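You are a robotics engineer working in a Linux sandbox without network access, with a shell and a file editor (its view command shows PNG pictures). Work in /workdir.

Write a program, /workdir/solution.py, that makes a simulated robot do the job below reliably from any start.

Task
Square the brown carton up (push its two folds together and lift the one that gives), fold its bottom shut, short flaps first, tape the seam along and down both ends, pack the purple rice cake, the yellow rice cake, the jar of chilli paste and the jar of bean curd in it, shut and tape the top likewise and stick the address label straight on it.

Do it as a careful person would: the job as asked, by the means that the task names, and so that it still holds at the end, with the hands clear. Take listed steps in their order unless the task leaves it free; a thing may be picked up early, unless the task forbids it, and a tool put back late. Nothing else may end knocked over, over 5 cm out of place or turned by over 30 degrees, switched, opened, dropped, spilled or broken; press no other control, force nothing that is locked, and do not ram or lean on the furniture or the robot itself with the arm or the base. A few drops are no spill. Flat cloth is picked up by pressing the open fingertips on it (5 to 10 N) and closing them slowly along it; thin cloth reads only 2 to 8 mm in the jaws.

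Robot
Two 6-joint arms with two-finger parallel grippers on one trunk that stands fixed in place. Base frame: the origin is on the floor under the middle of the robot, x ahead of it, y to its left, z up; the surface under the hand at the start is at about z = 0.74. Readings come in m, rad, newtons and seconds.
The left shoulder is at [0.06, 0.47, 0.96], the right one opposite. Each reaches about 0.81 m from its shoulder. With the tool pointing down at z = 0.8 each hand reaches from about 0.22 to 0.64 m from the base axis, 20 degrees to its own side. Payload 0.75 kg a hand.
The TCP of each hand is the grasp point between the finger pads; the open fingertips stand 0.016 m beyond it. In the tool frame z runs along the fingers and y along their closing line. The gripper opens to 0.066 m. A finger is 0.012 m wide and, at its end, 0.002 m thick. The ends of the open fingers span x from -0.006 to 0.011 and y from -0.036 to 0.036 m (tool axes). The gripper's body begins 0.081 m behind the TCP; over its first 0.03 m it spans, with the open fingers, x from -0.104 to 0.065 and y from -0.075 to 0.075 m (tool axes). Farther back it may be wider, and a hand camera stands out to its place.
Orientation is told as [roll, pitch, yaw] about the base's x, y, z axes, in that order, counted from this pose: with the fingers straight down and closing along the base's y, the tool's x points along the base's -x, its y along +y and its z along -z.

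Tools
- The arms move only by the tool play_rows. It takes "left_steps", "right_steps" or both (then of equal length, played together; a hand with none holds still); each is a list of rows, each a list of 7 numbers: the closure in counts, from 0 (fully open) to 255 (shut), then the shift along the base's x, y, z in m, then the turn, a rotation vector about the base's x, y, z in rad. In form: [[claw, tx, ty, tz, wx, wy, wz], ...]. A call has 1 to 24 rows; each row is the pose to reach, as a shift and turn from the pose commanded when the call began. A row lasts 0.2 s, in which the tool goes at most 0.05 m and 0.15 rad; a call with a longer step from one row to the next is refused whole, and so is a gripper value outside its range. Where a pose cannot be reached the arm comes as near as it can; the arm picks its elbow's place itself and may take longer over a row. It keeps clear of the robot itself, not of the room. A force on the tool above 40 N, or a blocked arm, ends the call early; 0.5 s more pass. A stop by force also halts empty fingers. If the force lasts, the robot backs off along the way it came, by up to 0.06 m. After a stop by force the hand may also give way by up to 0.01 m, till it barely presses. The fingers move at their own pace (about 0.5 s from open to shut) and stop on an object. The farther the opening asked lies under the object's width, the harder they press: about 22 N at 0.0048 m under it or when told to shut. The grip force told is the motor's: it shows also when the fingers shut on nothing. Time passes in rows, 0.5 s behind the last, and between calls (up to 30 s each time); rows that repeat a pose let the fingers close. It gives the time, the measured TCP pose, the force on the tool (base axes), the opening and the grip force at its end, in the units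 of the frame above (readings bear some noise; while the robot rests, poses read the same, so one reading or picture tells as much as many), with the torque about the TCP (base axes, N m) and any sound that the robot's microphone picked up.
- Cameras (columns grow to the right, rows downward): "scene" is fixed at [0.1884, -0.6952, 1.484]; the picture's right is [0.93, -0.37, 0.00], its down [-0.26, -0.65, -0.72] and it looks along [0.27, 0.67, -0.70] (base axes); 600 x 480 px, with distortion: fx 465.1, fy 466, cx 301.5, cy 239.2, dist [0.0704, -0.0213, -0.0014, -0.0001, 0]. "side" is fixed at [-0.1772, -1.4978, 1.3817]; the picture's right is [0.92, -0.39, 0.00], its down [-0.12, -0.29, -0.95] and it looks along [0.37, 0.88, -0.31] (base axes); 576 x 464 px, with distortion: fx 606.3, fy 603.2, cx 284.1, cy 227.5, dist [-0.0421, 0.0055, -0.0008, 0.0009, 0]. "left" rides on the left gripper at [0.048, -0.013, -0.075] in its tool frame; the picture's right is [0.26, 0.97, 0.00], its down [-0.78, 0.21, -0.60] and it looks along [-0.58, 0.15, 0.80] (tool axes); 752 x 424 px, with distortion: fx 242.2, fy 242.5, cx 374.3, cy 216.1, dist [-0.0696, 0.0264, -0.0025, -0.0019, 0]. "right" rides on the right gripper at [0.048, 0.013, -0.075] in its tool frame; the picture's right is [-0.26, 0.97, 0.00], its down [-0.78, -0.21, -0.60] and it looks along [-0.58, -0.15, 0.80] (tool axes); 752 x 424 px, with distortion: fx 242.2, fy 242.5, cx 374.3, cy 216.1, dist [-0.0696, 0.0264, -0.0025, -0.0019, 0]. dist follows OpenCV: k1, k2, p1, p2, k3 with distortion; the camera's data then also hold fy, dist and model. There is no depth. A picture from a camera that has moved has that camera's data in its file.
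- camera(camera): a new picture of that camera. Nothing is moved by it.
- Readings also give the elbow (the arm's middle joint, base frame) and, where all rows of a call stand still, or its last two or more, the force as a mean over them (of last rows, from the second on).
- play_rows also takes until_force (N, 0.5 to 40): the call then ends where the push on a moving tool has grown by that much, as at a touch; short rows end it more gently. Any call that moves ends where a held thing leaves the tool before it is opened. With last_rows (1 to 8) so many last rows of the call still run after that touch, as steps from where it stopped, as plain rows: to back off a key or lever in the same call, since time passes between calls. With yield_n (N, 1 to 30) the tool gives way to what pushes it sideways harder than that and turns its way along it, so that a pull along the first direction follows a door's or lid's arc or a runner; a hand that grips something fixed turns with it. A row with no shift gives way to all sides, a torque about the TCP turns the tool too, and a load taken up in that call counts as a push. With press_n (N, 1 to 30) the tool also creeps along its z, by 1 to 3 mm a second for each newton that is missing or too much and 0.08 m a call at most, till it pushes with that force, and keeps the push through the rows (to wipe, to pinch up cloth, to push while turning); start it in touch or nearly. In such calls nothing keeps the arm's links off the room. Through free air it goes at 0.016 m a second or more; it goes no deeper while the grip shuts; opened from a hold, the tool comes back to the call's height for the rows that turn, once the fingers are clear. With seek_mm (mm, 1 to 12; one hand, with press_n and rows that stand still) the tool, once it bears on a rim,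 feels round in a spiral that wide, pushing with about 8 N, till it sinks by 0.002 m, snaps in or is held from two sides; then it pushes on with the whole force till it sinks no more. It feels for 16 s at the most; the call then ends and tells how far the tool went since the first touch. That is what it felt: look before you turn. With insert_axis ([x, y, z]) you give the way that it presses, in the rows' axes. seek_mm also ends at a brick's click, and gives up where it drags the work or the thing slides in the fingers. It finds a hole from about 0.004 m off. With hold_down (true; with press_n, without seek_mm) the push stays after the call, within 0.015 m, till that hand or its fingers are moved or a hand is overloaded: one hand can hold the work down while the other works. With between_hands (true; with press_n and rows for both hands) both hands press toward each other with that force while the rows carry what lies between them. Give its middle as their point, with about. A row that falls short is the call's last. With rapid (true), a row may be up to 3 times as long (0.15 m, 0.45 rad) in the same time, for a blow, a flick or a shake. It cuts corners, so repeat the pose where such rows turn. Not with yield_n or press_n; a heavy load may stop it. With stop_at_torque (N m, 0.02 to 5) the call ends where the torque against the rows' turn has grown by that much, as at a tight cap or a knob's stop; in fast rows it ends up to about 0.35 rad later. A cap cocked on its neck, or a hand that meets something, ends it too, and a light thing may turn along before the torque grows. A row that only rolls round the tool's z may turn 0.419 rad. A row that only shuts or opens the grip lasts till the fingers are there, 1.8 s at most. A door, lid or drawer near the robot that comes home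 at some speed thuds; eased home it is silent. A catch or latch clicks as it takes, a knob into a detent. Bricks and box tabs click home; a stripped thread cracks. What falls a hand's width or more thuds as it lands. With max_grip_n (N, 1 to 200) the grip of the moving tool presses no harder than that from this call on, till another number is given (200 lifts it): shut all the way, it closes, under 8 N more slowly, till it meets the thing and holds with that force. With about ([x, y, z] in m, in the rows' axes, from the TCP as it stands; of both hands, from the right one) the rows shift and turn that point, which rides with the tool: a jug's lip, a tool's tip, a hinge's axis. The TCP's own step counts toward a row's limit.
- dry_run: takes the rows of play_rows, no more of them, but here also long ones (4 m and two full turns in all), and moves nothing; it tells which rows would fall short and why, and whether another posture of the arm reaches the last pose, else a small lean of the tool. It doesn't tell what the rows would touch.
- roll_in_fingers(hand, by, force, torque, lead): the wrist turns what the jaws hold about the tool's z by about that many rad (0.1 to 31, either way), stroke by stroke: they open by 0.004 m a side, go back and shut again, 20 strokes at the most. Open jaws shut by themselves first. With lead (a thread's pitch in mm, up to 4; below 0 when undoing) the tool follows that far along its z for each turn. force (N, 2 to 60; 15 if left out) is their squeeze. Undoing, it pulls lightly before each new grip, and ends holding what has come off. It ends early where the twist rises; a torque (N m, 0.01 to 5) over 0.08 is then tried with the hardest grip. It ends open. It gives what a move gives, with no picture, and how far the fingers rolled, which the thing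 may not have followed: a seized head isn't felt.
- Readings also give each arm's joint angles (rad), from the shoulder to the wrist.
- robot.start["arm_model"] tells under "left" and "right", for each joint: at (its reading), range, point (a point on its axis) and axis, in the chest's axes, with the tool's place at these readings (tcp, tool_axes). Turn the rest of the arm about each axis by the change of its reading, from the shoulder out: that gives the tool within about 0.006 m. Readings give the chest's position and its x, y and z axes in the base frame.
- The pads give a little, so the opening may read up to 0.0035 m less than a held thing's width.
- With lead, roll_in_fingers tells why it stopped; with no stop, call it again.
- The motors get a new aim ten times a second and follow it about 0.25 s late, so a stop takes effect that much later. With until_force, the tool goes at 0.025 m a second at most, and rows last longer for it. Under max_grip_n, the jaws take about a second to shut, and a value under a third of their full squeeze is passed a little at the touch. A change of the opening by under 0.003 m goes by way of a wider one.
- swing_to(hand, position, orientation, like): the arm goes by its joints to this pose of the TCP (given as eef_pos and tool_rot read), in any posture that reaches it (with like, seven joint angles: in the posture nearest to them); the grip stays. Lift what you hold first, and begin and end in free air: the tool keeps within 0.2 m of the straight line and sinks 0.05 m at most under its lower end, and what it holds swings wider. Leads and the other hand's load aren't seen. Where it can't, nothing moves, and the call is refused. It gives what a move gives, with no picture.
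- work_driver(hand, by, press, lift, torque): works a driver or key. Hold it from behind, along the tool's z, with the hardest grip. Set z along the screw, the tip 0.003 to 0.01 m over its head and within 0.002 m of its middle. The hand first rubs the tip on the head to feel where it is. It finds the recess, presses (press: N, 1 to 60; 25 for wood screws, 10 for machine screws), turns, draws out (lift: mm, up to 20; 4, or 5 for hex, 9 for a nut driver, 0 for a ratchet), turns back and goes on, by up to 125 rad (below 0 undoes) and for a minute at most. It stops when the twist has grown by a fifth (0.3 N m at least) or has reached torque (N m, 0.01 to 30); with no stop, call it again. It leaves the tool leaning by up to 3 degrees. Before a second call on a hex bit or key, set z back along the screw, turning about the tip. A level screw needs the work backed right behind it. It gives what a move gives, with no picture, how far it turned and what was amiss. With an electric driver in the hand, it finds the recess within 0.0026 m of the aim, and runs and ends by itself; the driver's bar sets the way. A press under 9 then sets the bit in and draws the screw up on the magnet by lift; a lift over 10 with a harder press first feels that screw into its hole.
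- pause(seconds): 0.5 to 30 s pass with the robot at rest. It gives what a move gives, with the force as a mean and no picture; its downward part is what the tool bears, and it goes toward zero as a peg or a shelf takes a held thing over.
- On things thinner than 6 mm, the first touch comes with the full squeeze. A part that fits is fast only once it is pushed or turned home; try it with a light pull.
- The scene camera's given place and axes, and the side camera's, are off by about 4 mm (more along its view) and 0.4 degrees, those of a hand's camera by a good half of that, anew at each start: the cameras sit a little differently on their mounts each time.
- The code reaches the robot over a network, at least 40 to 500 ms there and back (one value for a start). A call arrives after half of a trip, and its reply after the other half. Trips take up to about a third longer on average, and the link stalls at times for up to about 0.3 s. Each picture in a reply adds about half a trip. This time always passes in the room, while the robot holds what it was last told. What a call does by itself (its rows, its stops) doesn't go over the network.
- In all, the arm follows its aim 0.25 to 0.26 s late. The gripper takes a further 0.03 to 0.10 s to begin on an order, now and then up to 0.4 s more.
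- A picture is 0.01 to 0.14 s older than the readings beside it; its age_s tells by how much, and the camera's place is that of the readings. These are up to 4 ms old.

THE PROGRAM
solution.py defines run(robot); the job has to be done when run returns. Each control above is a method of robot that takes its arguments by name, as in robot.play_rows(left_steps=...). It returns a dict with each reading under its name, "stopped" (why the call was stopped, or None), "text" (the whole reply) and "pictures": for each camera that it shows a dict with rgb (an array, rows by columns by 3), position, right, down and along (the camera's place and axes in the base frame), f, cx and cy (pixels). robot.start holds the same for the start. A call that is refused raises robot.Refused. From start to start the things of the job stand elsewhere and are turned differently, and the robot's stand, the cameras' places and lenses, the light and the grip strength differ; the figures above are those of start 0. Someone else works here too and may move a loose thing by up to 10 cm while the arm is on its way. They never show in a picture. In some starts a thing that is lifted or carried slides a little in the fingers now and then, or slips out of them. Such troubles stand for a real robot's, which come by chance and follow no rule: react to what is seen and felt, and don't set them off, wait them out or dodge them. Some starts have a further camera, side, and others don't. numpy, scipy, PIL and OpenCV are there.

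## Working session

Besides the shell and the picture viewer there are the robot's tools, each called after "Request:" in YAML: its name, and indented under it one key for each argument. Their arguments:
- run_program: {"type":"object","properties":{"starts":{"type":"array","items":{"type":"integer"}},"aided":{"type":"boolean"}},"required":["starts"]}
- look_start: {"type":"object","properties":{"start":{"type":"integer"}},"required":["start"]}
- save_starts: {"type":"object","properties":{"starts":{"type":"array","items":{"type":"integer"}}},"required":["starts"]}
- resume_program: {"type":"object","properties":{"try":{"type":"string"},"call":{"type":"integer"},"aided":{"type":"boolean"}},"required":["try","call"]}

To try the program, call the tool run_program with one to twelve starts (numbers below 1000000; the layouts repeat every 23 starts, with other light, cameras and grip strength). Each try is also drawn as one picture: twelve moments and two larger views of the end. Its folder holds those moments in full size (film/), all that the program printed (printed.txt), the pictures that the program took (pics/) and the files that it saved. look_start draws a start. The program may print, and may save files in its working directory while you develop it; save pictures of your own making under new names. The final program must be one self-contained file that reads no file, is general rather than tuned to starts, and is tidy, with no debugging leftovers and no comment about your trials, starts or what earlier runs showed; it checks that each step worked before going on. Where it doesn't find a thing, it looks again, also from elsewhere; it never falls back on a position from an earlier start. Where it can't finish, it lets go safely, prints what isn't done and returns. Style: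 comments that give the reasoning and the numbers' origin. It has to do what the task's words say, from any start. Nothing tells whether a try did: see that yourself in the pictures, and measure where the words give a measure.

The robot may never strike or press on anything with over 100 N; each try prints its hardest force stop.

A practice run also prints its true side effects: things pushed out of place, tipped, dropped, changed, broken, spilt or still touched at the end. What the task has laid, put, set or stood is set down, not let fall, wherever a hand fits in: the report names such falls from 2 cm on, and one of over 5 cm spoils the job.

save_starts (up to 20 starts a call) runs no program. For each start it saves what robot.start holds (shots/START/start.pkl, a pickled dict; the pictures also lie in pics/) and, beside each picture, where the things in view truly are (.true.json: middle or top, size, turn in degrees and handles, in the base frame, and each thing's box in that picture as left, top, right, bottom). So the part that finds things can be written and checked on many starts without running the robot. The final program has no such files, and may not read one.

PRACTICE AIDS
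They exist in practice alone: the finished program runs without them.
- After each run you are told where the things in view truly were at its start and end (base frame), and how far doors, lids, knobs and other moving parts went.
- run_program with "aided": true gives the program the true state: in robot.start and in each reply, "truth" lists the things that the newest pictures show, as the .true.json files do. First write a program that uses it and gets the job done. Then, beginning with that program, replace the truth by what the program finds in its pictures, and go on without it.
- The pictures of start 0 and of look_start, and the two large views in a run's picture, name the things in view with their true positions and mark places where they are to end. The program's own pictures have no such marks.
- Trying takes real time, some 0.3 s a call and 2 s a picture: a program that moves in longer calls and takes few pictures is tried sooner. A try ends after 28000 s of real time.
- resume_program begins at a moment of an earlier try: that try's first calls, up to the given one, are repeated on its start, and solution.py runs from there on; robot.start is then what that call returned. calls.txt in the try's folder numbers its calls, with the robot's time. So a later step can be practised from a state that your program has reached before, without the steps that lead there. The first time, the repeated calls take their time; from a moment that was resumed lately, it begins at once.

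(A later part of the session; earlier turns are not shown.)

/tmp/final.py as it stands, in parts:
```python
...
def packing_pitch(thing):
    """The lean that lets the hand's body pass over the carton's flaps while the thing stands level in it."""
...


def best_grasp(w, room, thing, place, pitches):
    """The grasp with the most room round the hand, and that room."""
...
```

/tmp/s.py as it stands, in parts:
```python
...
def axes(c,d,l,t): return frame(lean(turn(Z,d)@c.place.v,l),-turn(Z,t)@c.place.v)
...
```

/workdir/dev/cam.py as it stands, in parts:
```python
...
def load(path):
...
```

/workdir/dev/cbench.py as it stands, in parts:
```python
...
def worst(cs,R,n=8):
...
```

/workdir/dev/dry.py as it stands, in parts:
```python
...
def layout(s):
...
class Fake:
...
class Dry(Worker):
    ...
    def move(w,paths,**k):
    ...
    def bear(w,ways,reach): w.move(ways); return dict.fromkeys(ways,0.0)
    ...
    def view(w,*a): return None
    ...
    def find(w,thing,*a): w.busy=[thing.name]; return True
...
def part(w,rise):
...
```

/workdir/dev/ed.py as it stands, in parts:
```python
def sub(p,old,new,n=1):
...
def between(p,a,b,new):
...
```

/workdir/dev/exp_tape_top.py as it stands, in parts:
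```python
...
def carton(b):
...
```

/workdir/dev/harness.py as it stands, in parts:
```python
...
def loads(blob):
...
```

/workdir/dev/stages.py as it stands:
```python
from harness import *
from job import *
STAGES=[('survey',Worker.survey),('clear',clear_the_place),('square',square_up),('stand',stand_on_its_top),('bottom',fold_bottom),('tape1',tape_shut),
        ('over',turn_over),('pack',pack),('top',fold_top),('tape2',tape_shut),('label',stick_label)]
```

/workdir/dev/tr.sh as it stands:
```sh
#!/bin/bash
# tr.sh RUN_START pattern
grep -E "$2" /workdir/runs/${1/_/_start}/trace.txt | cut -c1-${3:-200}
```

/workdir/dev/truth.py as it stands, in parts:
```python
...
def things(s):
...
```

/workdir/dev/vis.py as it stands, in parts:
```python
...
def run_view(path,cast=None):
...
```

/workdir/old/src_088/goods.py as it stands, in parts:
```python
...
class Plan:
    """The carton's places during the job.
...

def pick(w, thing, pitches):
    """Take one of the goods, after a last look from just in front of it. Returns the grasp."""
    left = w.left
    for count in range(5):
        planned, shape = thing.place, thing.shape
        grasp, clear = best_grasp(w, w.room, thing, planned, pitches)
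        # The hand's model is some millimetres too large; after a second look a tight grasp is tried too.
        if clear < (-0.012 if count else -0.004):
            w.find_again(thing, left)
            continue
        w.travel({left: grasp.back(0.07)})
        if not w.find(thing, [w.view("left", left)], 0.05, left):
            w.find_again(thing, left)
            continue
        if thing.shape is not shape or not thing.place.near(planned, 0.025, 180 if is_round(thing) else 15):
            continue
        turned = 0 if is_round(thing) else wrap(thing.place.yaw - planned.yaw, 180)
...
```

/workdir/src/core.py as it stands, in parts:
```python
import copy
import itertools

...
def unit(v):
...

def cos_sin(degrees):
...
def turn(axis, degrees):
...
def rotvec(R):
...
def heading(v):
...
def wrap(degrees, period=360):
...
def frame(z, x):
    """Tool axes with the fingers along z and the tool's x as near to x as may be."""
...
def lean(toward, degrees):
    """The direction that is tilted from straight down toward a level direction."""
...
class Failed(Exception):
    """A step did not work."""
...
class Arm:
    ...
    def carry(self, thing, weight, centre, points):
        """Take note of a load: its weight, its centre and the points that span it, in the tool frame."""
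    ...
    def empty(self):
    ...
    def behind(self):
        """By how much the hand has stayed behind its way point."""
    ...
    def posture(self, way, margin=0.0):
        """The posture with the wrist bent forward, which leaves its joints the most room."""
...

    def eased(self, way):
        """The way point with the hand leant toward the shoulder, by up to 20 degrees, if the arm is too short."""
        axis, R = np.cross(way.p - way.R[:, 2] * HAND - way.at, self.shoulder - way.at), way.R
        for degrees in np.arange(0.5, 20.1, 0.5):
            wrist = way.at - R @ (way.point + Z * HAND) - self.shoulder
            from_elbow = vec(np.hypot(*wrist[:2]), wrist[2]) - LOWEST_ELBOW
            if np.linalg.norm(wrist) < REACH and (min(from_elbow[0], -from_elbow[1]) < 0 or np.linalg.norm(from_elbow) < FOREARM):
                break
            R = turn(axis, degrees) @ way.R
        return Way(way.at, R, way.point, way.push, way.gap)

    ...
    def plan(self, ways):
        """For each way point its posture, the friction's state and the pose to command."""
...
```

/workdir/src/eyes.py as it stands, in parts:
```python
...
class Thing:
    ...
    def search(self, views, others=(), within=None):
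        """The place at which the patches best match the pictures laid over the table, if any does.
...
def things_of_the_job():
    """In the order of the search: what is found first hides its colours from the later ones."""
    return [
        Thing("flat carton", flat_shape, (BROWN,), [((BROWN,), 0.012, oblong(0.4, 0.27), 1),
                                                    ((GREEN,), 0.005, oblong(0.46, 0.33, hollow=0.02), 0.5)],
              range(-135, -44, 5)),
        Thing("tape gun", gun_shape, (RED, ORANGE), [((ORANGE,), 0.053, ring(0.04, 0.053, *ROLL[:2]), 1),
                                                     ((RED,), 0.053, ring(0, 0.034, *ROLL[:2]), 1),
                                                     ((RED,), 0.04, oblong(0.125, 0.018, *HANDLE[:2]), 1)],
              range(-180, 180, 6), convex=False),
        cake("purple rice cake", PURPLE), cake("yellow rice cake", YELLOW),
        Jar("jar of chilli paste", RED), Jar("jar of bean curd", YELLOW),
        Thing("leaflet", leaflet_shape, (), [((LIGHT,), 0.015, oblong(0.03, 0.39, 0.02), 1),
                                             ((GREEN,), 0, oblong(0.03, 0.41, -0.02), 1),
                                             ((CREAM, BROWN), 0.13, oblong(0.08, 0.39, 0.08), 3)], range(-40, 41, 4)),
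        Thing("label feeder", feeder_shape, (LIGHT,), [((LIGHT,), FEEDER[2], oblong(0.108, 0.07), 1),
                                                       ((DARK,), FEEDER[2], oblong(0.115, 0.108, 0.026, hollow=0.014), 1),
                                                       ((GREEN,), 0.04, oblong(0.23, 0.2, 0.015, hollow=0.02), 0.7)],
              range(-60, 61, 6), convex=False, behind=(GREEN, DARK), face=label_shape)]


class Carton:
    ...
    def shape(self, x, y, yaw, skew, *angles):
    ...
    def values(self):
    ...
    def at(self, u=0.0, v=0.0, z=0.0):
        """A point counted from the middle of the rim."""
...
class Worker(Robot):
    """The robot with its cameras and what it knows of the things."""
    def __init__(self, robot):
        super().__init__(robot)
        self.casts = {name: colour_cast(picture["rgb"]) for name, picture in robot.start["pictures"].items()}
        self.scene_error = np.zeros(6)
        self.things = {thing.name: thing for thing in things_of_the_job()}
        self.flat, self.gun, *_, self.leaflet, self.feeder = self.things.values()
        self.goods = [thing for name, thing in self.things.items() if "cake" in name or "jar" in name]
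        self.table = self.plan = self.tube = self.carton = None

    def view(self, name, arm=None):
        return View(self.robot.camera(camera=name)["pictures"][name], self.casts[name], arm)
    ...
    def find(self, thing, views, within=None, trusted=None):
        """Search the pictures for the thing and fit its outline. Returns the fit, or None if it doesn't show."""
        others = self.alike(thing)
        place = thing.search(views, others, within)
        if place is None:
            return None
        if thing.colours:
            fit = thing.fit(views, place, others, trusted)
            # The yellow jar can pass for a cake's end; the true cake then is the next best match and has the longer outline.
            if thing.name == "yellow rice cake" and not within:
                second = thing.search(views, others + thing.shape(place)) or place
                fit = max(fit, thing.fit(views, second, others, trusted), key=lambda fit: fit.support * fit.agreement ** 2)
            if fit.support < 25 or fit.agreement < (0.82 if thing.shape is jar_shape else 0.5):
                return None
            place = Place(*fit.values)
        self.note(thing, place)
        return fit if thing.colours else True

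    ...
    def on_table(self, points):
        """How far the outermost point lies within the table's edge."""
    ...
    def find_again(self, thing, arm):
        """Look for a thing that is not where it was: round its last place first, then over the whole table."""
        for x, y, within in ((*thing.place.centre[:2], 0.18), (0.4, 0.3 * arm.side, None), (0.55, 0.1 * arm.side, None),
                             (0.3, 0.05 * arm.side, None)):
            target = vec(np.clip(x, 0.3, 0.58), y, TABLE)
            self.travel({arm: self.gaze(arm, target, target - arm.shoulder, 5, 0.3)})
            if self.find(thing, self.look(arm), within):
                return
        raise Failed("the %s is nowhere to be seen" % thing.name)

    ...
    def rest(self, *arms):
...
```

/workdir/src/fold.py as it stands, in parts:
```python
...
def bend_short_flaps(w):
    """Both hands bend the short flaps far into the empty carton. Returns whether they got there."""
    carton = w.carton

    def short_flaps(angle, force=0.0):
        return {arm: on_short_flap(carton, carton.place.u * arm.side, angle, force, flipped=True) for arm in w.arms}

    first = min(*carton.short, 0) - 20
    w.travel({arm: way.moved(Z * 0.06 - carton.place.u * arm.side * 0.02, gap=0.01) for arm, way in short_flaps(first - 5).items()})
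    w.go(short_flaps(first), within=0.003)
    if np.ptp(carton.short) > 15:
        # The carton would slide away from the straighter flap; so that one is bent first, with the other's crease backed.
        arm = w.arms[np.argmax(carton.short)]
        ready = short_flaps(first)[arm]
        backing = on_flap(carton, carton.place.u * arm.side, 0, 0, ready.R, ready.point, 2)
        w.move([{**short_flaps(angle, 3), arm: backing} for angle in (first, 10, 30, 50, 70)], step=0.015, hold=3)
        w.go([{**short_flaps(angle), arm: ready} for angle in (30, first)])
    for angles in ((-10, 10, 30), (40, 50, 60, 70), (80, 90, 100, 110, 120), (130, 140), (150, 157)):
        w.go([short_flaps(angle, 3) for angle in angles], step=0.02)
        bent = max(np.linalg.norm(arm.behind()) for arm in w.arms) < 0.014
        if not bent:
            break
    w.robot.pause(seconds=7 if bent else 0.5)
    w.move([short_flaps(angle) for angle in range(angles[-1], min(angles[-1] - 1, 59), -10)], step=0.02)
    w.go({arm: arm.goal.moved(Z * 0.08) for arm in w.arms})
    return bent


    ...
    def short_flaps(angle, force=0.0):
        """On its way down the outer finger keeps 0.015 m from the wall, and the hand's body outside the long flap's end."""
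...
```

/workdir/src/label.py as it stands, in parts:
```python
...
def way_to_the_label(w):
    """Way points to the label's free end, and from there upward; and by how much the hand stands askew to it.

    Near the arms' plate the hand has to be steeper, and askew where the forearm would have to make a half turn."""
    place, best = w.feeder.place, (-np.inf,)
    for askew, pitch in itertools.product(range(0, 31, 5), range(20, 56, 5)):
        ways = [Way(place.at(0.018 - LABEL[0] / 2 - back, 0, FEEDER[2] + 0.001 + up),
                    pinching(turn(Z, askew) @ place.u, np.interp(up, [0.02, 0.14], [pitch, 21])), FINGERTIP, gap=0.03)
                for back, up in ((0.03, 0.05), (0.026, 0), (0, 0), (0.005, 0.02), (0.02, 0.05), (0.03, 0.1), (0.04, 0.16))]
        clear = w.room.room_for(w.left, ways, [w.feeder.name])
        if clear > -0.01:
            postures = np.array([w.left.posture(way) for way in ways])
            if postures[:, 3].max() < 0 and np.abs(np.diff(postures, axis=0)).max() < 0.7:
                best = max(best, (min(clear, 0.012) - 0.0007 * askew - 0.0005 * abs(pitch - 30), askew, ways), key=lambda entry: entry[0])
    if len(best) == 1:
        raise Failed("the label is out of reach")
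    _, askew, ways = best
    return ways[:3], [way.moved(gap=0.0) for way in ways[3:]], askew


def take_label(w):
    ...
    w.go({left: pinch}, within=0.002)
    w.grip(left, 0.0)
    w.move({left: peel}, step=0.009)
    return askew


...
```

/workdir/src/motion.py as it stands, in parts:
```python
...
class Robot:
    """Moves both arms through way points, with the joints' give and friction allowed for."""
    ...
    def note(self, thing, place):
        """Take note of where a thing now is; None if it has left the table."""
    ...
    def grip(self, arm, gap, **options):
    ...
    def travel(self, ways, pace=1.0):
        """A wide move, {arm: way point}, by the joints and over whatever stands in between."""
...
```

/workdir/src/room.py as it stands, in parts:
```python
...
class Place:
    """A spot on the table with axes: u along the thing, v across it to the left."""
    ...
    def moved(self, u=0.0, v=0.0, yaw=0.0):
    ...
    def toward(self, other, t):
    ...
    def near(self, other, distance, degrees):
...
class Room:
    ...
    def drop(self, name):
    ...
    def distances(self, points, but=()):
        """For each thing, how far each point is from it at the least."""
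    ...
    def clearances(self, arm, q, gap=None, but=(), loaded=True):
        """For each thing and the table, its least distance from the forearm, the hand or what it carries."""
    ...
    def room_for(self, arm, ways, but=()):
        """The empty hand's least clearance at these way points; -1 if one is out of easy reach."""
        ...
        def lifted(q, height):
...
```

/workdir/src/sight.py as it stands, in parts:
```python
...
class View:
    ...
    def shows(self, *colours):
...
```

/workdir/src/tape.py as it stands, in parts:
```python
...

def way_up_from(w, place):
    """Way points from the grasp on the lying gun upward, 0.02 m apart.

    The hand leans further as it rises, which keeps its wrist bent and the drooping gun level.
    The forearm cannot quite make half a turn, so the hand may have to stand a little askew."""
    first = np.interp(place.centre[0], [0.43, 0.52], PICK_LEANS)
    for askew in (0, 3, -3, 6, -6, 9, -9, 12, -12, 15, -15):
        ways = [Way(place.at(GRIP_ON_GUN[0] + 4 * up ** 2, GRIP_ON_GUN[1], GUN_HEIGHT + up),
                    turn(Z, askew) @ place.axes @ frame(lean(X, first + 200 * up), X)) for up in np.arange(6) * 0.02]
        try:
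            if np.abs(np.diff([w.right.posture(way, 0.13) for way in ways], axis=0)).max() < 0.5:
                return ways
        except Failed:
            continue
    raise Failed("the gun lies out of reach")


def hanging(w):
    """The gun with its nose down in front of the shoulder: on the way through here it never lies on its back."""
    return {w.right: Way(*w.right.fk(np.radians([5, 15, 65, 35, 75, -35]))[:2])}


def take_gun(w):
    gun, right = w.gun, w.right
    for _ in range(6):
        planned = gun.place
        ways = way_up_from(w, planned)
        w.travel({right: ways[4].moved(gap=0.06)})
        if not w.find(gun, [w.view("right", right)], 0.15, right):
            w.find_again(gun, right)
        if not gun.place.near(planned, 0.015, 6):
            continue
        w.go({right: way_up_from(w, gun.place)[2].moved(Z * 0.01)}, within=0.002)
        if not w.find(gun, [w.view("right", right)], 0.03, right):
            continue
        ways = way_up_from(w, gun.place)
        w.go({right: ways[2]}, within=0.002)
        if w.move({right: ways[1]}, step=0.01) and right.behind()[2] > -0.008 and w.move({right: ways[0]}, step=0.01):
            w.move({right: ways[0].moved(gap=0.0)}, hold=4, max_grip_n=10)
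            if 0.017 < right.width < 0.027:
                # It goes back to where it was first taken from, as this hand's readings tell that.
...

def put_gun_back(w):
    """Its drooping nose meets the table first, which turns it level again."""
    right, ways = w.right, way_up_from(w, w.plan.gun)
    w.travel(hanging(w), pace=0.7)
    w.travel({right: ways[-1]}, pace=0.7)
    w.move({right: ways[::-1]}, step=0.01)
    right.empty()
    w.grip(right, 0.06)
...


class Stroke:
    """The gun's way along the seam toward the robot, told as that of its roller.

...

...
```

```bash
cd /workdir; cat dev/ed.py; cat dev/dryall.sh; cat > /tmp/g1.py <<'EOF'
import sys; sys.path[:0]=['dev','src']
from harness import *
from job import *
import pickle
w=loads(pickle.load(open('runs/088_start43/marks.pkl','rb'))['tape1'][1])
r=w.right
def ways_up(place):
    first = np.interp(place.centre[0], [0.43, 0.52], PICK_LEANS)
    for askew in (0, 3, -3, 6, -6, 9, -9, 12, -12, 15, -15, 18):
        ways = [Way(place.at(GRIP_ON_GUN[0] + 4 * up ** 2, GRIP_ON_GUN[1], GUN_HEIGHT + up),
                    turn(Z, askew) @ place.axes @ frame(lean(X, first + 200 * up), X)) for up in np.arange(6) * 0.02]
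        try:
            P=np.array([r.posture(way, 0.13) for way in ways])
            if P[:,3].min()>0 and np.abs(np.diff(P, axis=0)).max() < 0.5:
                return ways,askew
        except Failed:
            continue
    return None,None
def swing(top):
    yaw0=heading(top.R[:,2])
    return [Way(top.p+(vec(0.42,-0.44,1.0)-top.p)*t, turn(Z,yaw)@frame(lean(X,l),X)) for t,yaw,l in ((0.4,40,48),(0.8,45,25),(1,60,0),(1,130,0),(1,200,0))]
import itertools
bad=0
for x,y,yaw in itertools.product((0.42,0.47,0.53,0.6),(-0.38,-0.45,-0.53),(-15,-7,5,20,36,50)):
    ways,a=ways_up(Place(x,y,yaw))
    if ways is None: print(x,y,yaw,'no'); continue
    path=[ways[-1]]
    for b in swing(ways[-1]):
        s=path[-1]; n=int(np.ceil(max(np.linalg.norm(b.p-s.p)/0.03,np.linalg.norm(rotvec(b.R@s.R.T))/0.1)))
        path+=[s.toward(b,k/n) for k in range(1,n+1)]
    try:
        P=np.array([r.posture(p,0.05) for p in path])
        d=np.abs(np.diff(P,axis=0)).max()
        if d>0.35 or a: print(x,y,yaw,'askew',a,'step %.2f'%d,'minq5 %.0f'%np.degrees(P[:,4].min()))
    except Failed as e: print(x,y,yaw,a,e)
print(np.degrees(P[::4]).round())
st=Stroke(w.carton); wall=LENGTH/2+BOARD/2+ROLLER_RADIUS
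for nm,way in (('far',st.way(-wall-0.03,0.035,8)),('end',st.way(0.1,0.1,25).moved(-w.carton.place.v*0.15))):
    q=r.posture(way); print(nm,way.p.round(3),np.degrees(q).round())
    for qq in np.linspace(P[-1],q,7):
        p,R,_,_=r.fk(qq); G=R@st.in_hand.T
        print('  ',p.round(2),'gravity in gun',(-Z@G).round(2))
EOF
python /tmp/g1.py
```

```text
def sub(p,old,new,n=1):
    p='/workdir/src/%s.py'%p if '/' not in p else p
    s=open(p).read(); assert old in s,(p,old); open(p,'w').write(s.replace(old,new) if n==0 else s.replace(old,new,n))
def between(p,a,b,new):
    p='/workdir/src/%s.py'%p if '/' not in p else p
    s=open(p).read(); i=s.index(a); j=s.index(b,i) if b else len(s); open(p,'w').write(s[:i]+new+s[j:])
#!/bin/bash
cd /workdir; (python3 dev/dry.py 0 1 2 3 4 5 6 7 8 9 10 > /tmp/d1.txt 2>&1 &  python3 dev/dry.py 11 12 13 14 15 16 17 18 19 20 21 22 > /tmp/d2.txt 2>&1; wait); cat /tmp/d1.txt /tmp/d2.txt | cut -c1-${1:-420}
0.42 -0.38 -15 no
0.42 -0.38 -7 no
0.42 -0.38 5 askew 15 step 0.41 minq5 27
0.42 -0.38 20 askew 0 step 0.40 minq5 27
0.42 -0.45 -15 no
0.42 -0.45 -7 askew 15 step 0.32 minq5 28
0.42 -0.45 5 askew 3 step 0.32 minq5 28
0.42 -0.53 -15 askew 9 step 0.26 minq5 28
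0.47 -0.38 -15 no
0.47 -0.38 -7 no
0.47 -0.38 5 askew 12 step 0.35 minq5 27
0.47 -0.38 20 askew 0 step 0.39 minq5 28
0.47 -0.38 36 askew 0 step 0.38 minq5 35
0.47 -0.45 -15 no
0.47 -0.45 -7 askew 15 step 0.31 minq5 29
0.47 -0.45 5 askew 3 step 0.31 minq5 29
0.47 -0.53 -15 askew 12 step 0.26 minq5 30
0.47 -0.53 -7 askew 3 step 0.27 minq5 30
0.53 -0.38 -15 no
0.53 -0.38 -7 no
0.53 -0.38 5 askew 12 step 0.35 minq5 28
0.53 -0.45 -15 no
0.53 -0.45 -7 askew 15 step 0.27 minq5 29
0.53 -0.45 5 askew 3 step 0.27 minq5 29
0.53 -0.53 -15 askew 12 step 0.27 minq5 30
0.53 -0.53 -7 askew 3 step 0.24 minq5 30
0.6 -0.38 -15 no
0.6 -0.38 -7 no
0.6 -0.38 5 askew 9 step 0.32 minq5 23
0.6 -0.45 -15 no
0.6 -0.45 -7 askew 12 step 0.31 minq5 24
0.6 -0.53 -15 askew 12 step 0.29 minq5 25
0.6 -0.53 -7 askew 3 step 0.27 minq5 25
[[-26.  42.  85.  74.  63.  60.]
 [-20.  16. 110.  64.  46.  76.]
 [-11.   3. 111.  31.  53. 109.]
 [ -2.   0. 105.  11.  67. 122.]
 [  5.   1. 100.  -0.  79. 119.]
 [  5.   1. 100.   0.  79.  98.]
 [  5.   1. 100.   0.  79.  76.]
 [  5.   1. 100.   0.  79.  55.]
 [  5.   1. 100.   0.  79.  33.]
 [  5.   1. 100.   0.  79.  12.]
 [  5.   1. 100.   0.  79. -10.]]
far [ 0.529 -0.124  1.166] [ 32.  28.  38.  12.  78. -30.]
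   [ 0.42 -0.44  1.  ] gravity in gun [ 0.81  0.   -0.59]
   [ 0.46 -0.4   1.03] gravity in gun [ 0.87 -0.   -0.49]
   [ 0.5  -0.35  1.05] gravity in gun [ 0.92 -0.01 -0.39]
   [ 0.52 -0.29  1.08] gravity in gun [ 0.96 -0.03 -0.29]
   [ 0.53 -0.24  1.11] gravity in gun [ 0.98 -0.06 -0.18]
   [ 0.54 -0.18  1.14] gravity in gun [ 0.99 -0.09 -0.08]
   [ 0.53 -0.12  1.17] gravity in gun [ 0.99 -0.14  0.03]
end [ 0.176 -0.104  1.224] [ 90.  -9.  79. -36.  84.  16.]
   [ 0.42 -0.44  1.  ] gravity in gun [ 0.81  0.   -0.59]
   [ 0.42 -0.37  1.03] gravity in gun [ 0.83 -0.12 -0.54]
   [ 0.4  -0.3   1.06] gravity in gun [ 0.86 -0.22 -0.47]
   [ 0.36 -0.23  1.1 ] gravity in gun [ 0.88 -0.31 -0.37]
   [ 0.31 -0.17  1.14] gravity in gun [ 0.89 -0.38 -0.25]
   [ 0.25 -0.13  1.18] gravity in gun [ 0.9  -0.41 -0.12]
   [ 0.18 -0.1   1.22] gravity in gun [ 0.91 -0.42  0.03]
```

```bash
cd /workdir; cat > /tmp/e1.py <<'EOF'
import sys; sys.path[:0]=['dev']
from ed import *
# ---- gun
between('tape','def way_up_from','class Stroke','''def way_up_from(w, place):
    """Way points from the grasp on the lying gun upward, 0.02 m apart.

    The hand leans further as it rises, which keeps its wrist bent and the drooping gun level.
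    The forearm cannot quite make half a turn, so the hand may have to stand a little askew."""
    first = np.interp(place.centre[0], [0.43, 0.52], PICK_LEANS)
    for askew in sorted(range(-21, 22, 3), key=abs):
        ways = [Way(place.at(GRIP_ON_GUN[0] + 4 * up ** 2, GRIP_ON_GUN[1], GUN_HEIGHT + up),
                    turn(Z, askew) @ place.axes @ frame(lean(X, first + 200 * up), X)) for up in np.arange(6) * 0.02]
        postures = w.right.postures(ways, 0.13)
        if len(postures) == len(ways) and postures[:, 3].min() > 0:
            return ways
    raise Failed("the gun lies out of reach")


def way_round(lifted):
    """From the lifted gun on: its nose sinks until the fingers point down, then it is swung round in front of the shoulder.

    So its weight always keeps the handle against the hand and never pries the fingers apart."""
    return [Way(lifted.p + (vec(0.42, -0.44, 1.0) - lifted.p) * t, turn(Z, yaw) @ frame(lean(X, tilt), X))
            for t, yaw, tilt in ((0.4, 40, 48), (0.8, 45, 25), (1, 60, 0), (1, 130, 0), (1, 200, 0))]


def drag_gun_back(w):
    """A gun that has slipped from the fingers is dragged to its place by the handle, and turned there."""
    gun, right, goal = w.gun, w.right, w.plan.gun

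    def by_the_handle(start, tilt, side):
        """As much of the way as one grasp reaches."""
        turned = wrap(goal.yaw - start.yaw)
        places = [start.toward(Place(*goal.values[:2], start.yaw), t) for t in np.linspace(0, 1, 6)]
        places += [places[-1].moved(yaw=turned * t) for t in np.linspace(0.1, 1, 10)]
        ways = [right.eased(Way(place.at(HANDLE[0] + 0.015, HANDLE[1], GUN_HEIGHT + 0.002), place.axes @ frame(lean(X, tilt), X * side)))
                for place in places]
        return list(itertools.takewhile(lambda way: w.room.clearances(right, right.posture(way), 0.05, [gun.name]).min() > 0,
                                        ways[:len(right.postures(ways, 0.02))]))

    for _ in range(6):
        w.find_again(gun, right)
        planned = gun.place
        if planned.near(goal, 0.03, 180) and abs(wrap(goal.yaw - planned.yaw)) < 10:
            gun.fell = False
            return
        grasp = max(itertools.product((20, 0, -20, 35), (1, -1)), key=lambda grasp: len(by_the_handle(planned, *grasp)))
        for first in by_the_handle(planned, *grasp)[:1]:
            w.travel({right: first.moved(Z * 0.08, gap=0.06)})
            w.find(gun, [w.view("right", right)], 0.05, right)
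        ways = by_the_handle(gun.place, *grasp)
        if ways and gun.place.near(planned, 0.04, 15):
            w.go({right: ways[0].moved(Z * 0.05)}, within=0.003)
            w.move({right: ways[0]}, step=0.012)
            w.grip(right, 0.0, max_grip_n=200)
            if right.width > 0.012:
                w.move({right: ways}, step=0.02)
                w.note(gun, Place(*right.p[:2], goal.yaw))
            w.grip(right, 0.06)
            w.go({right: right.goal.moved(Z * 0.08)})


def take_gun(w):
    gun, right = w.gun, w.right
    if gun.fell:
        drag_gun_back(w)
    for _ in range(6):
        planned = gun.place
        ways = way_up_from(w, planned)
        w.travel({right: ways[4].moved(gap=0.06)})
        if not w.find(gun, [w.view("right", right)], 0.15, right):
            w.find_again(gun, right)
        if not gun.place.near(planned, 0.015, 6):
            continue
        w.go({right: way_up_from(w, gun.place)[2].moved(Z * 0.01)}, within=0.002)
        if not w.find(gun, [w.view("right", right)], 0.03, right):
            continue
        ways = way_up_from(w, gun.place)
        w.go({right: ways[2]}, within=0.002)
        if w.move({right: ways[1]}, step=0.01) and right.behind()[2] > -0.008 and w.move({right: ways[0]}, step=0.01):
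            w.move({right: ways[0].moved(gap=0.0)}, hold=4, max_grip_n=10)
            if 0.017 < right.width < 0.027:
                # It goes back to where it was first taken from, as this hand's readings tell that.
                w.plan.gun = w.plan.gun or gun.place
                in_hand = frame(lean(X, HELD_LEAN), X)
                points = np.vstack([part[::5] for part in GUN[1:]])
                right.carry(gun, 4.5, (vec(0.035, -0.01, 0) - GRIP_ON_GUN) @ in_hand, (points - GRIP_ON_GUN) @ in_hand)
                w.room.drop(gun.name)
                w.go({right: ways[1:4]}, step=0.012)
                w.grip(right, 0.0, max_grip_n=200)
                w.go({right: ways[4:]}, step=0.015)
                w.go({right: way_round(ways[-1])})
                return
            w.grip(right, 0.06)
        w.go({right: ways[2:]})
    raise Failed("the gun could not be gripped")


def put_gun_back(w):
    """Its drooping nose meets the table first, which turns it level again."""
    right, ways = w.right, way_up_from(w, w.plan.gun)
    back = way_round(ways[-1])[::-1]
    w.travel({right: back[0]}, pace=0.7)
    w.go({right: back[1:] + ways[-1:]})
    w.move({right: ways[::-1]}, step=0.01)
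    right.empty()
    w.grip(right, 0.06)
    w.note(w.gun, w.plan.gun)
    w.gun.fell = False
    w.go({right: ways[1:5]})


''')
sub('tape','''    put_gun_back(w)
    if bare''','''    try:
        put_gun_back(w)
    except Slipped:
        # The strip is laid by now, so the step need not be begun anew.
        with contextlib.suppress(Failed):
            drag_gun_back(w)
    if bare''')
sub('core','import copy\n','import contextlib\nimport copy\n')
sub('core','''    def eased(self, way):''','''    def postures(self, ways, margin=0.0):
        """Such postures for as many of the way points as the arm can follow without a jump."""
        postures = []
        with contextlib.suppress(Failed):
            for q in (self.posture(way, margin) for way in ways):
                if postures and np.abs(q - postures[-1]).max() > 0.6:
                    break
                postures.append(q)
        return np.array(postures)

    def eased(self, way):''')
sub('eyes','np.clip(x, 0.3, 0.58)','np.clip(x, 0.3, 0.64)')
# ---- find
sub('eyes','''        place = thing.search(views, others, within)
        if place is None:''','''        # From close by, glare and print may hide most of a thing's colour; its outline still shows.
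        place = thing.search(views, others, within) or (thing.place if trusted else None)
        if place is None:''')
# ---- nudge
sub('goods','''def pick(w, thing, pitches):''','''def drag_clear(w, thing):
    """Where the fingers cannot get round one of the goods, they press on its top and drag it to where they can."""
    left, start = w.left, thing.place
    others = [name for name in w.room.faces if name != thing.name]

    def on_top(place, toward, pitch, up=0.0):
        return Way(place.at(z=np.ptp(thing.shape(place)[0][:, 2]) + up), frame(lean(toward, pitch), -toward), FINGERTIP, gap=0.035)

    def worth(end):
        """Room for the grasp at the end, on a short way that leads into nothing."""
        gaps = [w.room.distances(thing.shape(start.toward(end, t))[0], [thing.name]).min() for t in np.linspace(0, 1, 5)]
        if min(gaps) < min(gaps[0], 0.01) - 0.002 or w.on_table(thing.shape(end)[0]) < 0.02:
            return -1.0
        return min(best_grasp(w, w.room, thing, end, (packing_pitch(thing),))[1], 0.02) - 0.05 * np.linalg.norm(end.centre - start.centre)

    end = max((start.moved(*vec(*cos_sin(angle)) * far) for far in (0.04, 0.07, 0.1) for angle in range(0, 360, 30)), key=worth)
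    stance = max(itertools.product((start.v, -start.v), (0, 15, -15, 30, -30, 45)),
                 key=lambda stance: min(w.room.room_for(left, [on_top(place, *stance, up) for place in (start, end) for up in (0, 0.07)], [thing.name]), 0.02))
    w.travel({left: on_top(start, *stance, 0.07)})
    if w.find(thing, [w.view("left", left)], 0.05, left) and thing.place.near(start, 0.04, 180):
        start = Place(*thing.place.centre[:2], start.yaw)
        w.go({left: on_top(start, *stance, 0.015)}, within=0.003)
        down = w.bear({left: on_top(start, *stance).moved(push=-Z * 7)}, 0.02)[left]
        w.move({left: on_top(end, *stance, -down).moved(push=unit(end.centre - start.centre) * 3 - Z * 7)}, step=0.01)
        w.go({left: on_top(end, *stance, 0.07)})
        w.note(thing, end)


def pick(w, thing, pitches):''')
sub('goods','''    others = [name for name in w.room.faces if name != thing.name]
''','')
sub('goods','''    for count in range(5):
        planned, shape''','''    for count in range(7):
        planned, shape''')
sub('goods','''        if clear < (-0.012 if count else -0.004):
            w.find_again''','''        if clear < (-0.012 if count == 1 else -0.004):
            if count:
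                drag_clear(w, thing)
            w.find_again''')
# ---- short flaps
between('fold','''    first = min(*carton.short, 0) - 20''','''    for angles in ((-10, 10, 30)''','''    def backing(arm, out, force=0.0):
        """Open fingers against the end wall, flat enough for the camera to pass the flap above them."""
        inward = carton.place.u * arm.side
        return Way(carton.at(z=-0.022) - inward * (LENGTH / 2 + 0.002 + out), frame(lean(inward, 55), inward), HEEL, inward * force, 0.06)

    first = min(*carton.short, 0) - 20
    ready = short_flaps(first)
    above = {arm: way.moved(Z * 0.06 - carton.place.u * arm.side * 0.025, gap=0.01) for arm, way in ready.items()}
    # Pushed from both sides at once, the light carton would slide away from the stiffer crease.
    # So each flap is first broken in by itself, with the opposite wall backed.
    for arm, other, angle in zip(w.arms, w.arms[::-1], carton.short):
        if angle < 30:
            w.travel({arm: above[arm], other: backing(other, 0.035)})
            w.go({arm: ready[arm], other: backing(other, 0.018)}, within=0.003)
            w.move({other: backing(other, 0, 1)}, step=0.006)
            w.move([{arm: short_flaps(angle, 3)[arm], other: backing(other, 0, 2)} for angle in (-10, 10, 30, 50, 70, 85)], step=0.015, hold=5)
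            w.go([{arm: short_flaps(angle)[arm], other: backing(other, out)} for angle, out in ((50, 0), (10, 0.015), (first, 0.035))])
    w.travel(ready)
    w.go(ready, within=0.003)
''')
# ---- label
sub('label','''    place, best = w.feeder.place, (-np.inf,)
''','''    place, best = w.feeder.place, (-np.inf,)
    # The end overhangs by 0.023 m. A pinch that has missed it fell short, so each further one goes deeper.
    depth = 0.019 + 0.006 * (w.pinches % 3)
''')
sub('label','place.at(0.018 - LABEL[0] / 2 - back','place.at(depth - LABEL[0] / 2 - back')
sub('label','''    w.grip(left, 0.0)
    w.move({left: peel}''','''    w.grip(left, 0.0)
    w.pinches += 1
    w.move({left: peel}''')
sub('eyes','''        self.table = self.plan = self.tube = self.carton = None
''','''        self.table = self.plan = self.tube = self.carton = None
        self.pinches = 0
''')
EOF
python /tmp/e1.py; cat dev/vis.py | head -60; cat dev/dry.py | head -90
```

```text
import sys,json,glob,pickle; sys.path[:0]=['/workdir/dev','/workdir/src']
from sight import *; from truth import things,flat
import cam
from PIL import Image
np.set_printoptions(precision=3,suppress=True,linewidth=200)
PAL=np.array([[0,0,0],[255,255,255],[0,140,0],[150,100,50],[255,240,170],[255,120,0],[255,255,0],[255,0,0],[160,0,200],[0,255,200]],np.uint8)
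def start_views(s):
    st=pickle.load(open('/workdir/shots/%d/start.pkl'%s,'rb')); V={}
    for k,p in st['pictures'].items(): V[k]=View(p,colour_cast(p['rgb']),Arm(k,st) if k in('left','right') else None)
    return V
def run_view(path,cast=None):
    p=cam.load(path); name=path.split('_')[-1].split('.')[0]; arm=None
    if name in('left','right'):
        st=pickle.load(open('/workdir/shots/0/start.pkl','rb')); arm=ARMS.setdefault(name,Arm(name,st)); c=st['pictures'][name]
        A0=np.array([c['right'],c['down'],c['along']]); a0=Arm(name,st); A=np.array([p['right'],p['down'],p['along']])
        arm.R=A.T@A0@a0.R; arm.p=p['position']+A.T@A0@(a0.p-c['position'])
    return View(p,colour_cast(p['rgb']) if cast is None else cast,arm)
ARMS={}
def draw(view,parts=None,outline=None,classes=False,error=None):
    im=PAL[view.colour] if classes else (255*(view.rgb/255)**0.75).astype(np.uint8)
    if parts is not None:
        m=(view if error is None else view.corrected(error)).silhouette(parts); im[m&~grow(m,-1)]=(0,255,255)
    if outline is not None:
        for (x,y),s in zip(*outline[1:3]): im[y,x]=(255,0,255) if s else (0,0,255)
    return im
def sheet(ims,c=3,s=1,o='/workdir/pics/t.png'):
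    ims=[cv2.resize(i,None,fx=s,fy=s,interpolation=cv2.INTER_AREA if s<1 else cv2.INTER_NEAREST) for i in ims]
    h=max(i.shape[0] for i in ims); w=max(i.shape[1] for i in ims); r=-(-len(ims)//c); W=np.zeros((h*r,w*c,3),np.uint8)
    for k,i in enumerate(ims): W[k//c*h:k//c*h+i.shape[0],k%c*w:k%c*w+i.shape[1]]=i
    Image.fromarray(W).save(o); print(W.shape)
#!/usr/bin/env python3
"""kinematic dry run of all stages on the layouts: reach and clearance from everything but the carton"""
import sys,os,pickle,traceback,collections; sys.path[:0]=['/workdir/dev','/workdir/src']
from stages import *
import harness, square, tape, vis, t_survey
from truth import things
def layout(s):
    f='/workdir/dev/layout_%d.pkl'%s
    if os.path.exists(f): return pickle.load(open(f,'rb'))
    V=vis.start_views(s); T=things(s); views=[V[k] for k in ('scene','left','right')]; P={}; others=[]
    for th in things_of_the_job():
        t=t_survey.true_place(T,th.name)
        if t is None:
            p=th.search(views,flat_shape(Place(*P['flat carton']))+others if th.name=='leaflet' else [])
            t=None if p is None else th.fit(views,p).values if th.colours else p.values
        P[th.name]=t
        if t is not None: others+=th.shape(Place(*t))
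    green=blobs(grow(np.any([v.sample(v.shows(GREEN),GRID,False) for v in views],axis=0),-2),1000)
    P['table']=ConvexHull(GRID[np.any(green,axis=0)][:,:2]).equations
    pickle.dump(P,open(f,'wb')); return P
class Fake:
    def __init__(s,n): s.start=pickle.load(open('/workdir/shots/%d/start.pkl'%n,'rb')); s.t=0
    def play_rows(s,**k): s.t+=0.8+0.2*len(k.get('left_steps') or k.get('right_steps')); return dict(stopped=None,text='')
    def pause(s,seconds): s.t+=seconds
JOLT=float(os.environ.get('JOLT',0)); RNG=np.random.default_rng()
class Dry(Worker):
    def read(w,r): pass
    def move(w,paths,**k):
        paths=listed(paths); fr=[f.name for f in traceback.extract_stack() if f.filename.startswith('/workdir/src') and 'motion' not in f.filename and f.name[0]!='<']
        for a,ways in paths.items():
            for way in ways:
                q=a.nearest(way.p,way.R,a.q_goal)
                if q is None: continue
                for name in w.room.faces:
                    if name in('carton','flat carton') or (fr[-1],name) in (('take_gun','tape gun'),('put_gun_back','tape gun')) or fr[-1] in('pick','set_aside') and name in w.busy: continue
                    r=copy.copy(w.room); r.faces={name:w.room.faces[name]}
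                    p,R,places,_=a.fk(q); fin=FINGER_BALLS+vec(0,(way.gap if way.gap is not None else a.gap)/2,0,0); balls=np.vstack([HAND_BALLS,fin,fin*vec(1,-1,1,1),a.carried])
                    d=(r.distances(p+balls[:,:3]@R.T)-balls[:,3]).min(); key=(fr[-1],a.name[0],name.split()[-1] if 'rice' not in name else name[:6]); w.worst[key]=min(w.worst.get(key,1),d)
        ok=Robot.move(w,paths,**k)
        for a in paths:
            a.p,a.R,a.q=a.goal.p,a.goal.R,a.q_goal; a.width=max(a.gap,0.05 if a is w.left else 0.022)
        return ok
    def bear(w,ways,reach): w.move(ways); return dict.fromkeys(ways,0.0)
    def touch(w,directions,reach,**k):
        w.move({a:a.goal.moved(d*0.008) for a,d in directions.items()}); return []
    def view(w,*a): return None
    def look(w,*a): return []
    def find(w,thing,*a): w.busy=[thing.name]; return True
    def fit_carton(w,views,shape,guess,spread,trusted=None):
        guess=vec(*guess[0]); guess[:3]+=JOLT*RNG.choice([-1,1],3)*vec(0.009,0.009,4.5)*(not np.allclose(guess[:3],getattr(w,'last',0))); w.last=guess[:3].copy()
        f=Fit(shape,guess,spread,[]); w.room.put('carton',f.parts); return f
    def best_fit(w,*a): f=w.fit_carton(*a); f.agreement=1; return f
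route=Room.route
def logged(room,arm,way,*a,**k):
    r=route(room,arm,way,*a,**k)
    if room.miss>0.012: NOTES.append('route %s %s %d'%([f.name for f in traceback.extract_stack() if f.filename.startswith('/workdir/src') and 'motion' not in f.filename and f.name[0]!='<'][-1],arm.name[0],room.miss*1e3))
    return r
Room.route=logged
ptl=square.part_the_layers
def part(w,rise):
    try: ptl(w,rise)
    except Failed as e:
        if 'did not part' not in str(e): raise RuntimeError(e)
    f=w.flat.place; w.move({w.left:w.left.goal.moved(f.at(-0.205)-w.left.goal.at)}); w.tube=f.moved(u=-WIDTH/2),22
square.part_the_layers=part
tape.Stroke.align=lambda s,w,rolling=0:0
tape.gap_between_flaps=lambda *a:0.0
bs=tape.bare_spots
def bare(w):
    o=tape.outlines_of; tape.outlines_of=lambda *a,**k:[]
    try: return bs(w)
    finally: tape.outlines_of=o
tape.bare_spots=bare
import label
label.see_label=lambda w,shape,spread,views: np.zeros(len(spread))
Thing.search0=Thing.search
Thing.search=lambda s,views,*a,**k: Thing.search0(s,views,*a,**k) if views else True
import goods
def counted(w,thing,f=goods.move_aside): f(w,thing)
goods.move_aside=counted; import pack as packmod; sys.modules['pack'].move_aside=counted
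if __name__=='__main__':
  for s in [int(a) for a in sys.argv[1:]] or range(23):
    P=layout(s); w=Dry(Fake(s)); w.worst={}; w.busy=[]; w.table=P['table']; NOTES=[]
    for k,t in w.things.items():
        if P[k] is not None: w.note(t,Place(*P[k]))
    for name,f in STAGES[1:]:
        try: f(w)
        except Exception as e:
            NOTES.append('FAILED %s %r %s'%(name,e,['%s:%d'%(os.path.basename(f.filename)[:-3],f.lineno) for f in traceback.extract_tb(e.__traceback__)][1:4])); break
    print(s,'t=%.0f'%w.robot.t,'flat %s %d'%(w.plan.flat.values.round(3),1e3*min(Room().plus('f',feeder_shape(Place(*P['label feeder']))+gun_shape(Place(*P['tape gun']))).room_for(a,[a.eased(x)]) for a,x in beside_the_folds(w,w.plan.flat).items())),'pack %.3f'%w.plan.packing.centre[1],*NOTES,'|',*['%s/%s/%s %d'%(*k,d*1e3) for k,d in w.worst.items() if d<-0.005],flush=True)
```

```bash
cd /workdir; ls runs/088_start53/pics | awk -F_ '$1>=445 && $1<=465' | grep png | tr '\n' ' '; dev/tr.sh 088_53 'NOT FOUND|find' 200 | tail -12; (JOLT=1 dev/dryall.sh 300)
```

```text
453_left.png 457_scene.png 458_left.png 461_left.png 463_scene.png 464_left.png 1103 find yellow rice cake NOT FOUND [  0.296   0.46  237.   ]
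1110 #486 find_again:273 l p301.5,436.0,741.2 e2,1,1 F0,-1,-1 w66
1110 find yellow rice cake [ 0.28  0.44 58.68] err -20,-24,2 164/1.00
1118 find yellow rice cake NOT FOUND [  0.296   0.46  237.   ]
1124 #491 find_again:273 l p301.2,436.4,741.5 e1,1,1 F1,0,-1 w66
1124 find yellow rice cake [ 0.28  0.44 58.76] err -20,-25,2 165/1.00
1132 find yellow rice cake NOT FOUND [  0.296   0.46  237.   ]
1139 #496 find_again:273 l p300.5,437.9,740.3 e1,3,0 F0,1,-2 w66
1139 find yellow rice cake [ 0.28  0.44 58.77] err -20,-25,2 167/1.00
1147 find yellow rice cake NOT FOUND [  0.296   0.46  237.   ]
1154 #501 find_again:273 l p300.0,436.3,741.4 e0,1,1 F0,1,-1 w66
1154 find yellow rice cake [ 0.28  0.44 58.81] err -21,-23,2 164/1.00
0 t=959 flat [  0.432  -0.122 -95.   ] 11 pack -0.025 route drag_by_flap r 12 |
1 t=999 flat [   0.42   -0.1  -100.  ] 12 pack -0.025 route drag_by_flap r 14 |
2 t=966 flat [  0.445  -0.205 -95.   ] 2 pack -0.075 | pick/l/feeder -12
3 t=946 flat [  0.445  -0.1   -95.   ] 11 pack -0.025 route drag_by_flap r 15 |
4 t=998 flat [   0.42    -0.077 -100.   ] 12 pack -0.025 route drag_by_flap r 15 route pick l 18 route set_aside l 12 | stand_on_its_top/r/slab -18
5 t=968 flat [  0.445  -0.13  -90.   ] 16 pack -0.025 | stand_on_its_top/r/slab -9
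6 t=977 flat [  0.445  -0.13  -90.   ] 16 pack -0.025 | stand_on_its_top/l/slab -18
7 t=994 flat [  0.445  -0.085 -85.   ] 12 pack -0.025 route drag_by_flap r 14 |
8 t=979 flat [  0.445  -0.107 -95.   ] 11 pack -0.025 route drag_by_flap r 14 |
9 t=974 flat [   0.432   -0.107 -100.   ] 16 pack -0.025 route drag_by_flap r 12 |
10 t=1004 flat [   0.432   -0.137 -100.   ] 12 pack -0.025 |
11 t=957 flat [  0.42   -0.077 -85.   ] 3 pack -0.025 route drag_by_flap r 12 | stand_on_its_top/l/slab -18
12 t=989 flat [  0.42   -0.122 -85.   ] 7 pack -0.025 route drag_by_flap r 12 |
13 t=974 flat [   0.42    -0.077 -100.   ] 6 pack -0.025 route drag_by_flap r 12 |
14 t=968 flat [  0.445  -0.13  -90.   ] 16 pack -0.025 route drag_by_flap r 12 |
15 t=979 flat [  0.432  -0.107 -90.   ] 13 pack -0.025 | stand_on_its_top/l/slab -5 stand_on_its_top/r/slab -5
16 t=953 flat [   0.42   -0.1  -100.  ] 10 pack -0.025 |
17 t=973 flat [   0.42    -0.077 -100.   ] 7 pack -0.025 |
18 t=953 flat [  0.432  -0.107 -95.   ] 11 pack -0.025 route drag_by_flap r 15 |
19 t=951 flat [   0.432   -0.122 -100.   ] 11 pack -0.025 route drag_by_flap r 14 | stand_on_its_top/r/slab -7
20 t=934 flat [  0.432  -0.1   -90.   ] 11 pack -0.025 | stand_on_its_top/l/slab -5 stand_on_its_top/r/slab -5
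21 t=944 flat [  0.432  -0.137 -95.   ] 13 pack -0.025 route drag_by_flap r 12 |
22 t=959 flat [  0.445  -0.077 -85.   ] 12 pack -0.025 |
```

```bash
cd /workdir; cat > /tmp/t2.py <<'EOF'
import sys; sys.path[:0]=['dev','src']
import dry
from dry import *
import vis,time
from job import *
import harness
w=harness.loads(pickle.load(open('runs/088_start53/marks.pkl','rb'))['pack'][1])
th=w.things['yellow rice cake']
for n in (453,461):
    th.place=Place(0.28,0.44,58.7)
    v=vis.run_view('runs/088_start53/pics/%d_left.png'%n,w.casts['left'])
    f=Worker.find(w,th,[v],0.05,v.arm if hasattr(v,'arm') else w.left); print(n,f and (f.values,f.support,f.agreement))
# dry tests
import goods
for s,moves in ((1,{'purple rice cake':(0.257,0.318,90)}),(1,{'purple rice cake':(0.24,0.318,60)}),(3,{'purple rice cake':(0.4,0.35,0),'yellow rice cake':(0.4,0.402,0)}),(3,{'purple rice cake':(0.4,0.35,80),'yellow rice cake':(0.452,0.35,80)})):
    P=layout(s); w=Dry(Fake(s)); w.worst={}; w.busy=[]; w.table=P['table']; dry.NOTES=[]
    for k,t in w.things.items():
        if P[k] is not None: w.note(t,Place(*moves.get(k,P[k])))
    w.plan=Plan(w); th=w.things['purple rice cake']
    print(s,'before',best_grasp(w,w.room,th,th.place,(15,0,-15,-30,40,50,60))[1])
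    t=time.time(); w.rest(w.left); drag_clear(w,th); print('   ',th.place.values,best_grasp(w,w.room,th,th.place,(15,))[1],'%.1fs'%(time.time()-t),{k:round(d,3) for k,d in w.worst.items() if d<0.005},dry.NOTES)
for g in ((0.69,-0.46,85),(0.45,-0.4,150),(0.4,-0.45,-160),(0.5,-0.5,60),(0.42,-0.35,-90),(0.6,-0.4,-40)):
    s=5; P=layout(s); w=Dry(Fake(s)); w.worst={}; w.busy=[]; w.table=P['table']; dry.NOTES=[]
    for k,t in w.things.items():
        if P[k] is not None: w.note(t,Place(*P[k]))
    w.note(w.flat,None); w.plan=Plan(w); w.plan.gun=w.gun.place; w.note(w.gun,Place(*g)); w.gun.fell=True
    log=[]
    def note(thing,place,w=w):
        if thing is w.gun:
            R=w.right.goal.R; y=R[:,1]; cands=[heading(np.cross(y,Z)),heading(np.cross(y,Z))+180]
            yaw=min(cands,key=lambda c:abs(wrap(c-w.last_yaw-w.dyaw(R))))
            p=Place(0,0,yaw); c=w.right.goal.p-p.axes@vec(HANDLE[0]+0.015,HANDLE[1],0); place=Place(c[0],c[1],yaw); log.append(place.values.round(2)); w.last_yaw=yaw
        Robot.note(w,thing,place)
    grip=w.grip
    def g2(arm,gap,w=w,**k):
        if gap==0: w.R0=arm.goal.R
        Robot.grip(w,arm,gap,**k)
    w.grip=g2; w.dyaw=lambda R,w=w: heading((R@w.R0.T)[:,0]); w.last_yaw=g[2]; w.note=note
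    t=time.time()
    try: drag_gun_back(w)
    except Exception as e: print(repr(e)); traceback.print_exc()
    print(g,'->',log,w.gun.fell,'goal',w.plan.gun.values.round(2),'%.1fs'%(time.time()-t),dry.NOTES)
EOF
python /tmp/t2.py
```

```text
Traceback (most recent call last):
  File "/tmp/t2.py", line 7, in <module>
    w=harness.loads(pickle.load(open('runs/088_start53/marks.pkl','rb'))['pack'][1])
                    ~~~~~~~~~~~~~~~~~~~~~~~~~~~~~~~~~~~~~~~~~~~~~~~~~~~~^^^^^^^^
KeyError: 'pack'
```

```bash
cd /workdir; python - <<'EOF'
import pickle
print(list(pickle.load(open('runs/088_start53/marks.pkl','rb'))))
EOF
sed -i "s/\['pack'\]\[1\]/['over'][1]/" /tmp/t2.py; python /tmp/t2.py
```

```text
['survey', 'clear', 'square', 'stand', 'bottom', 'tape1', 'over']
453 (array([ 0.294,  0.465, 59.337]), 147, np.float64(1.0))
461 (array([ 0.293,  0.457, 59.596]), 121, np.float64(1.0))
1 before -0.026999999999999896
    [ 0.257  0.248 90.   ] -0.026999999999999923 0.2s {('drag_clear', 'l', 'purple'): np.float64(-0.002)} []
1 before -0.004961524227066343
    [ 0.26   0.353 60.   ] -0.009020571971940294 0.2s {('drag_clear', 'l', 'purple'): np.float64(-0.001)} []
3 before -0.011659102942421335
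    [0.4  0.31 0.  ] 0.02242781812747286 0.2s {('drag_clear', 'l', 'purple'): np.float64(-0.001)} []
3 before -0.012120701831402453
    [ 0.361  0.357 80.   ] 0.02165564816705521 0.2s {('drag_clear', 'l', 'purple'): np.float64(-0.001)} []
(0.69, -0.46, 85) -> [array([ 0.57, -0.5 , 24.21])] False goal [ 0.57 -0.5  24.21] 0.3s []
(0.45, -0.4, 150) -> [array([ 0.57, -0.5 , 24.21])] False goal [ 0.57 -0.5  24.21] 0.3s []
(0.4, -0.45, -160) -> [array([ 0.57, -0.5 , 24.21])] False goal [ 0.57 -0.5  24.21] 0.4s []
(0.5, -0.5, 60) -> [array([ 0.57, -0.5 , 24.21])] False goal [ 0.57 -0.5  24.21] 0.4s []
(0.42, -0.35, -90) -> [array([ 0.57, -0.5 , 24.21])] False goal [ 0.57 -0.5  24.21] 0.4s []
(0.6, -0.4, -40) -> [array([ 0.57, -0.5 , 24.21])] False goal [ 0.57 -0.5  24.21] 0.4s []
```

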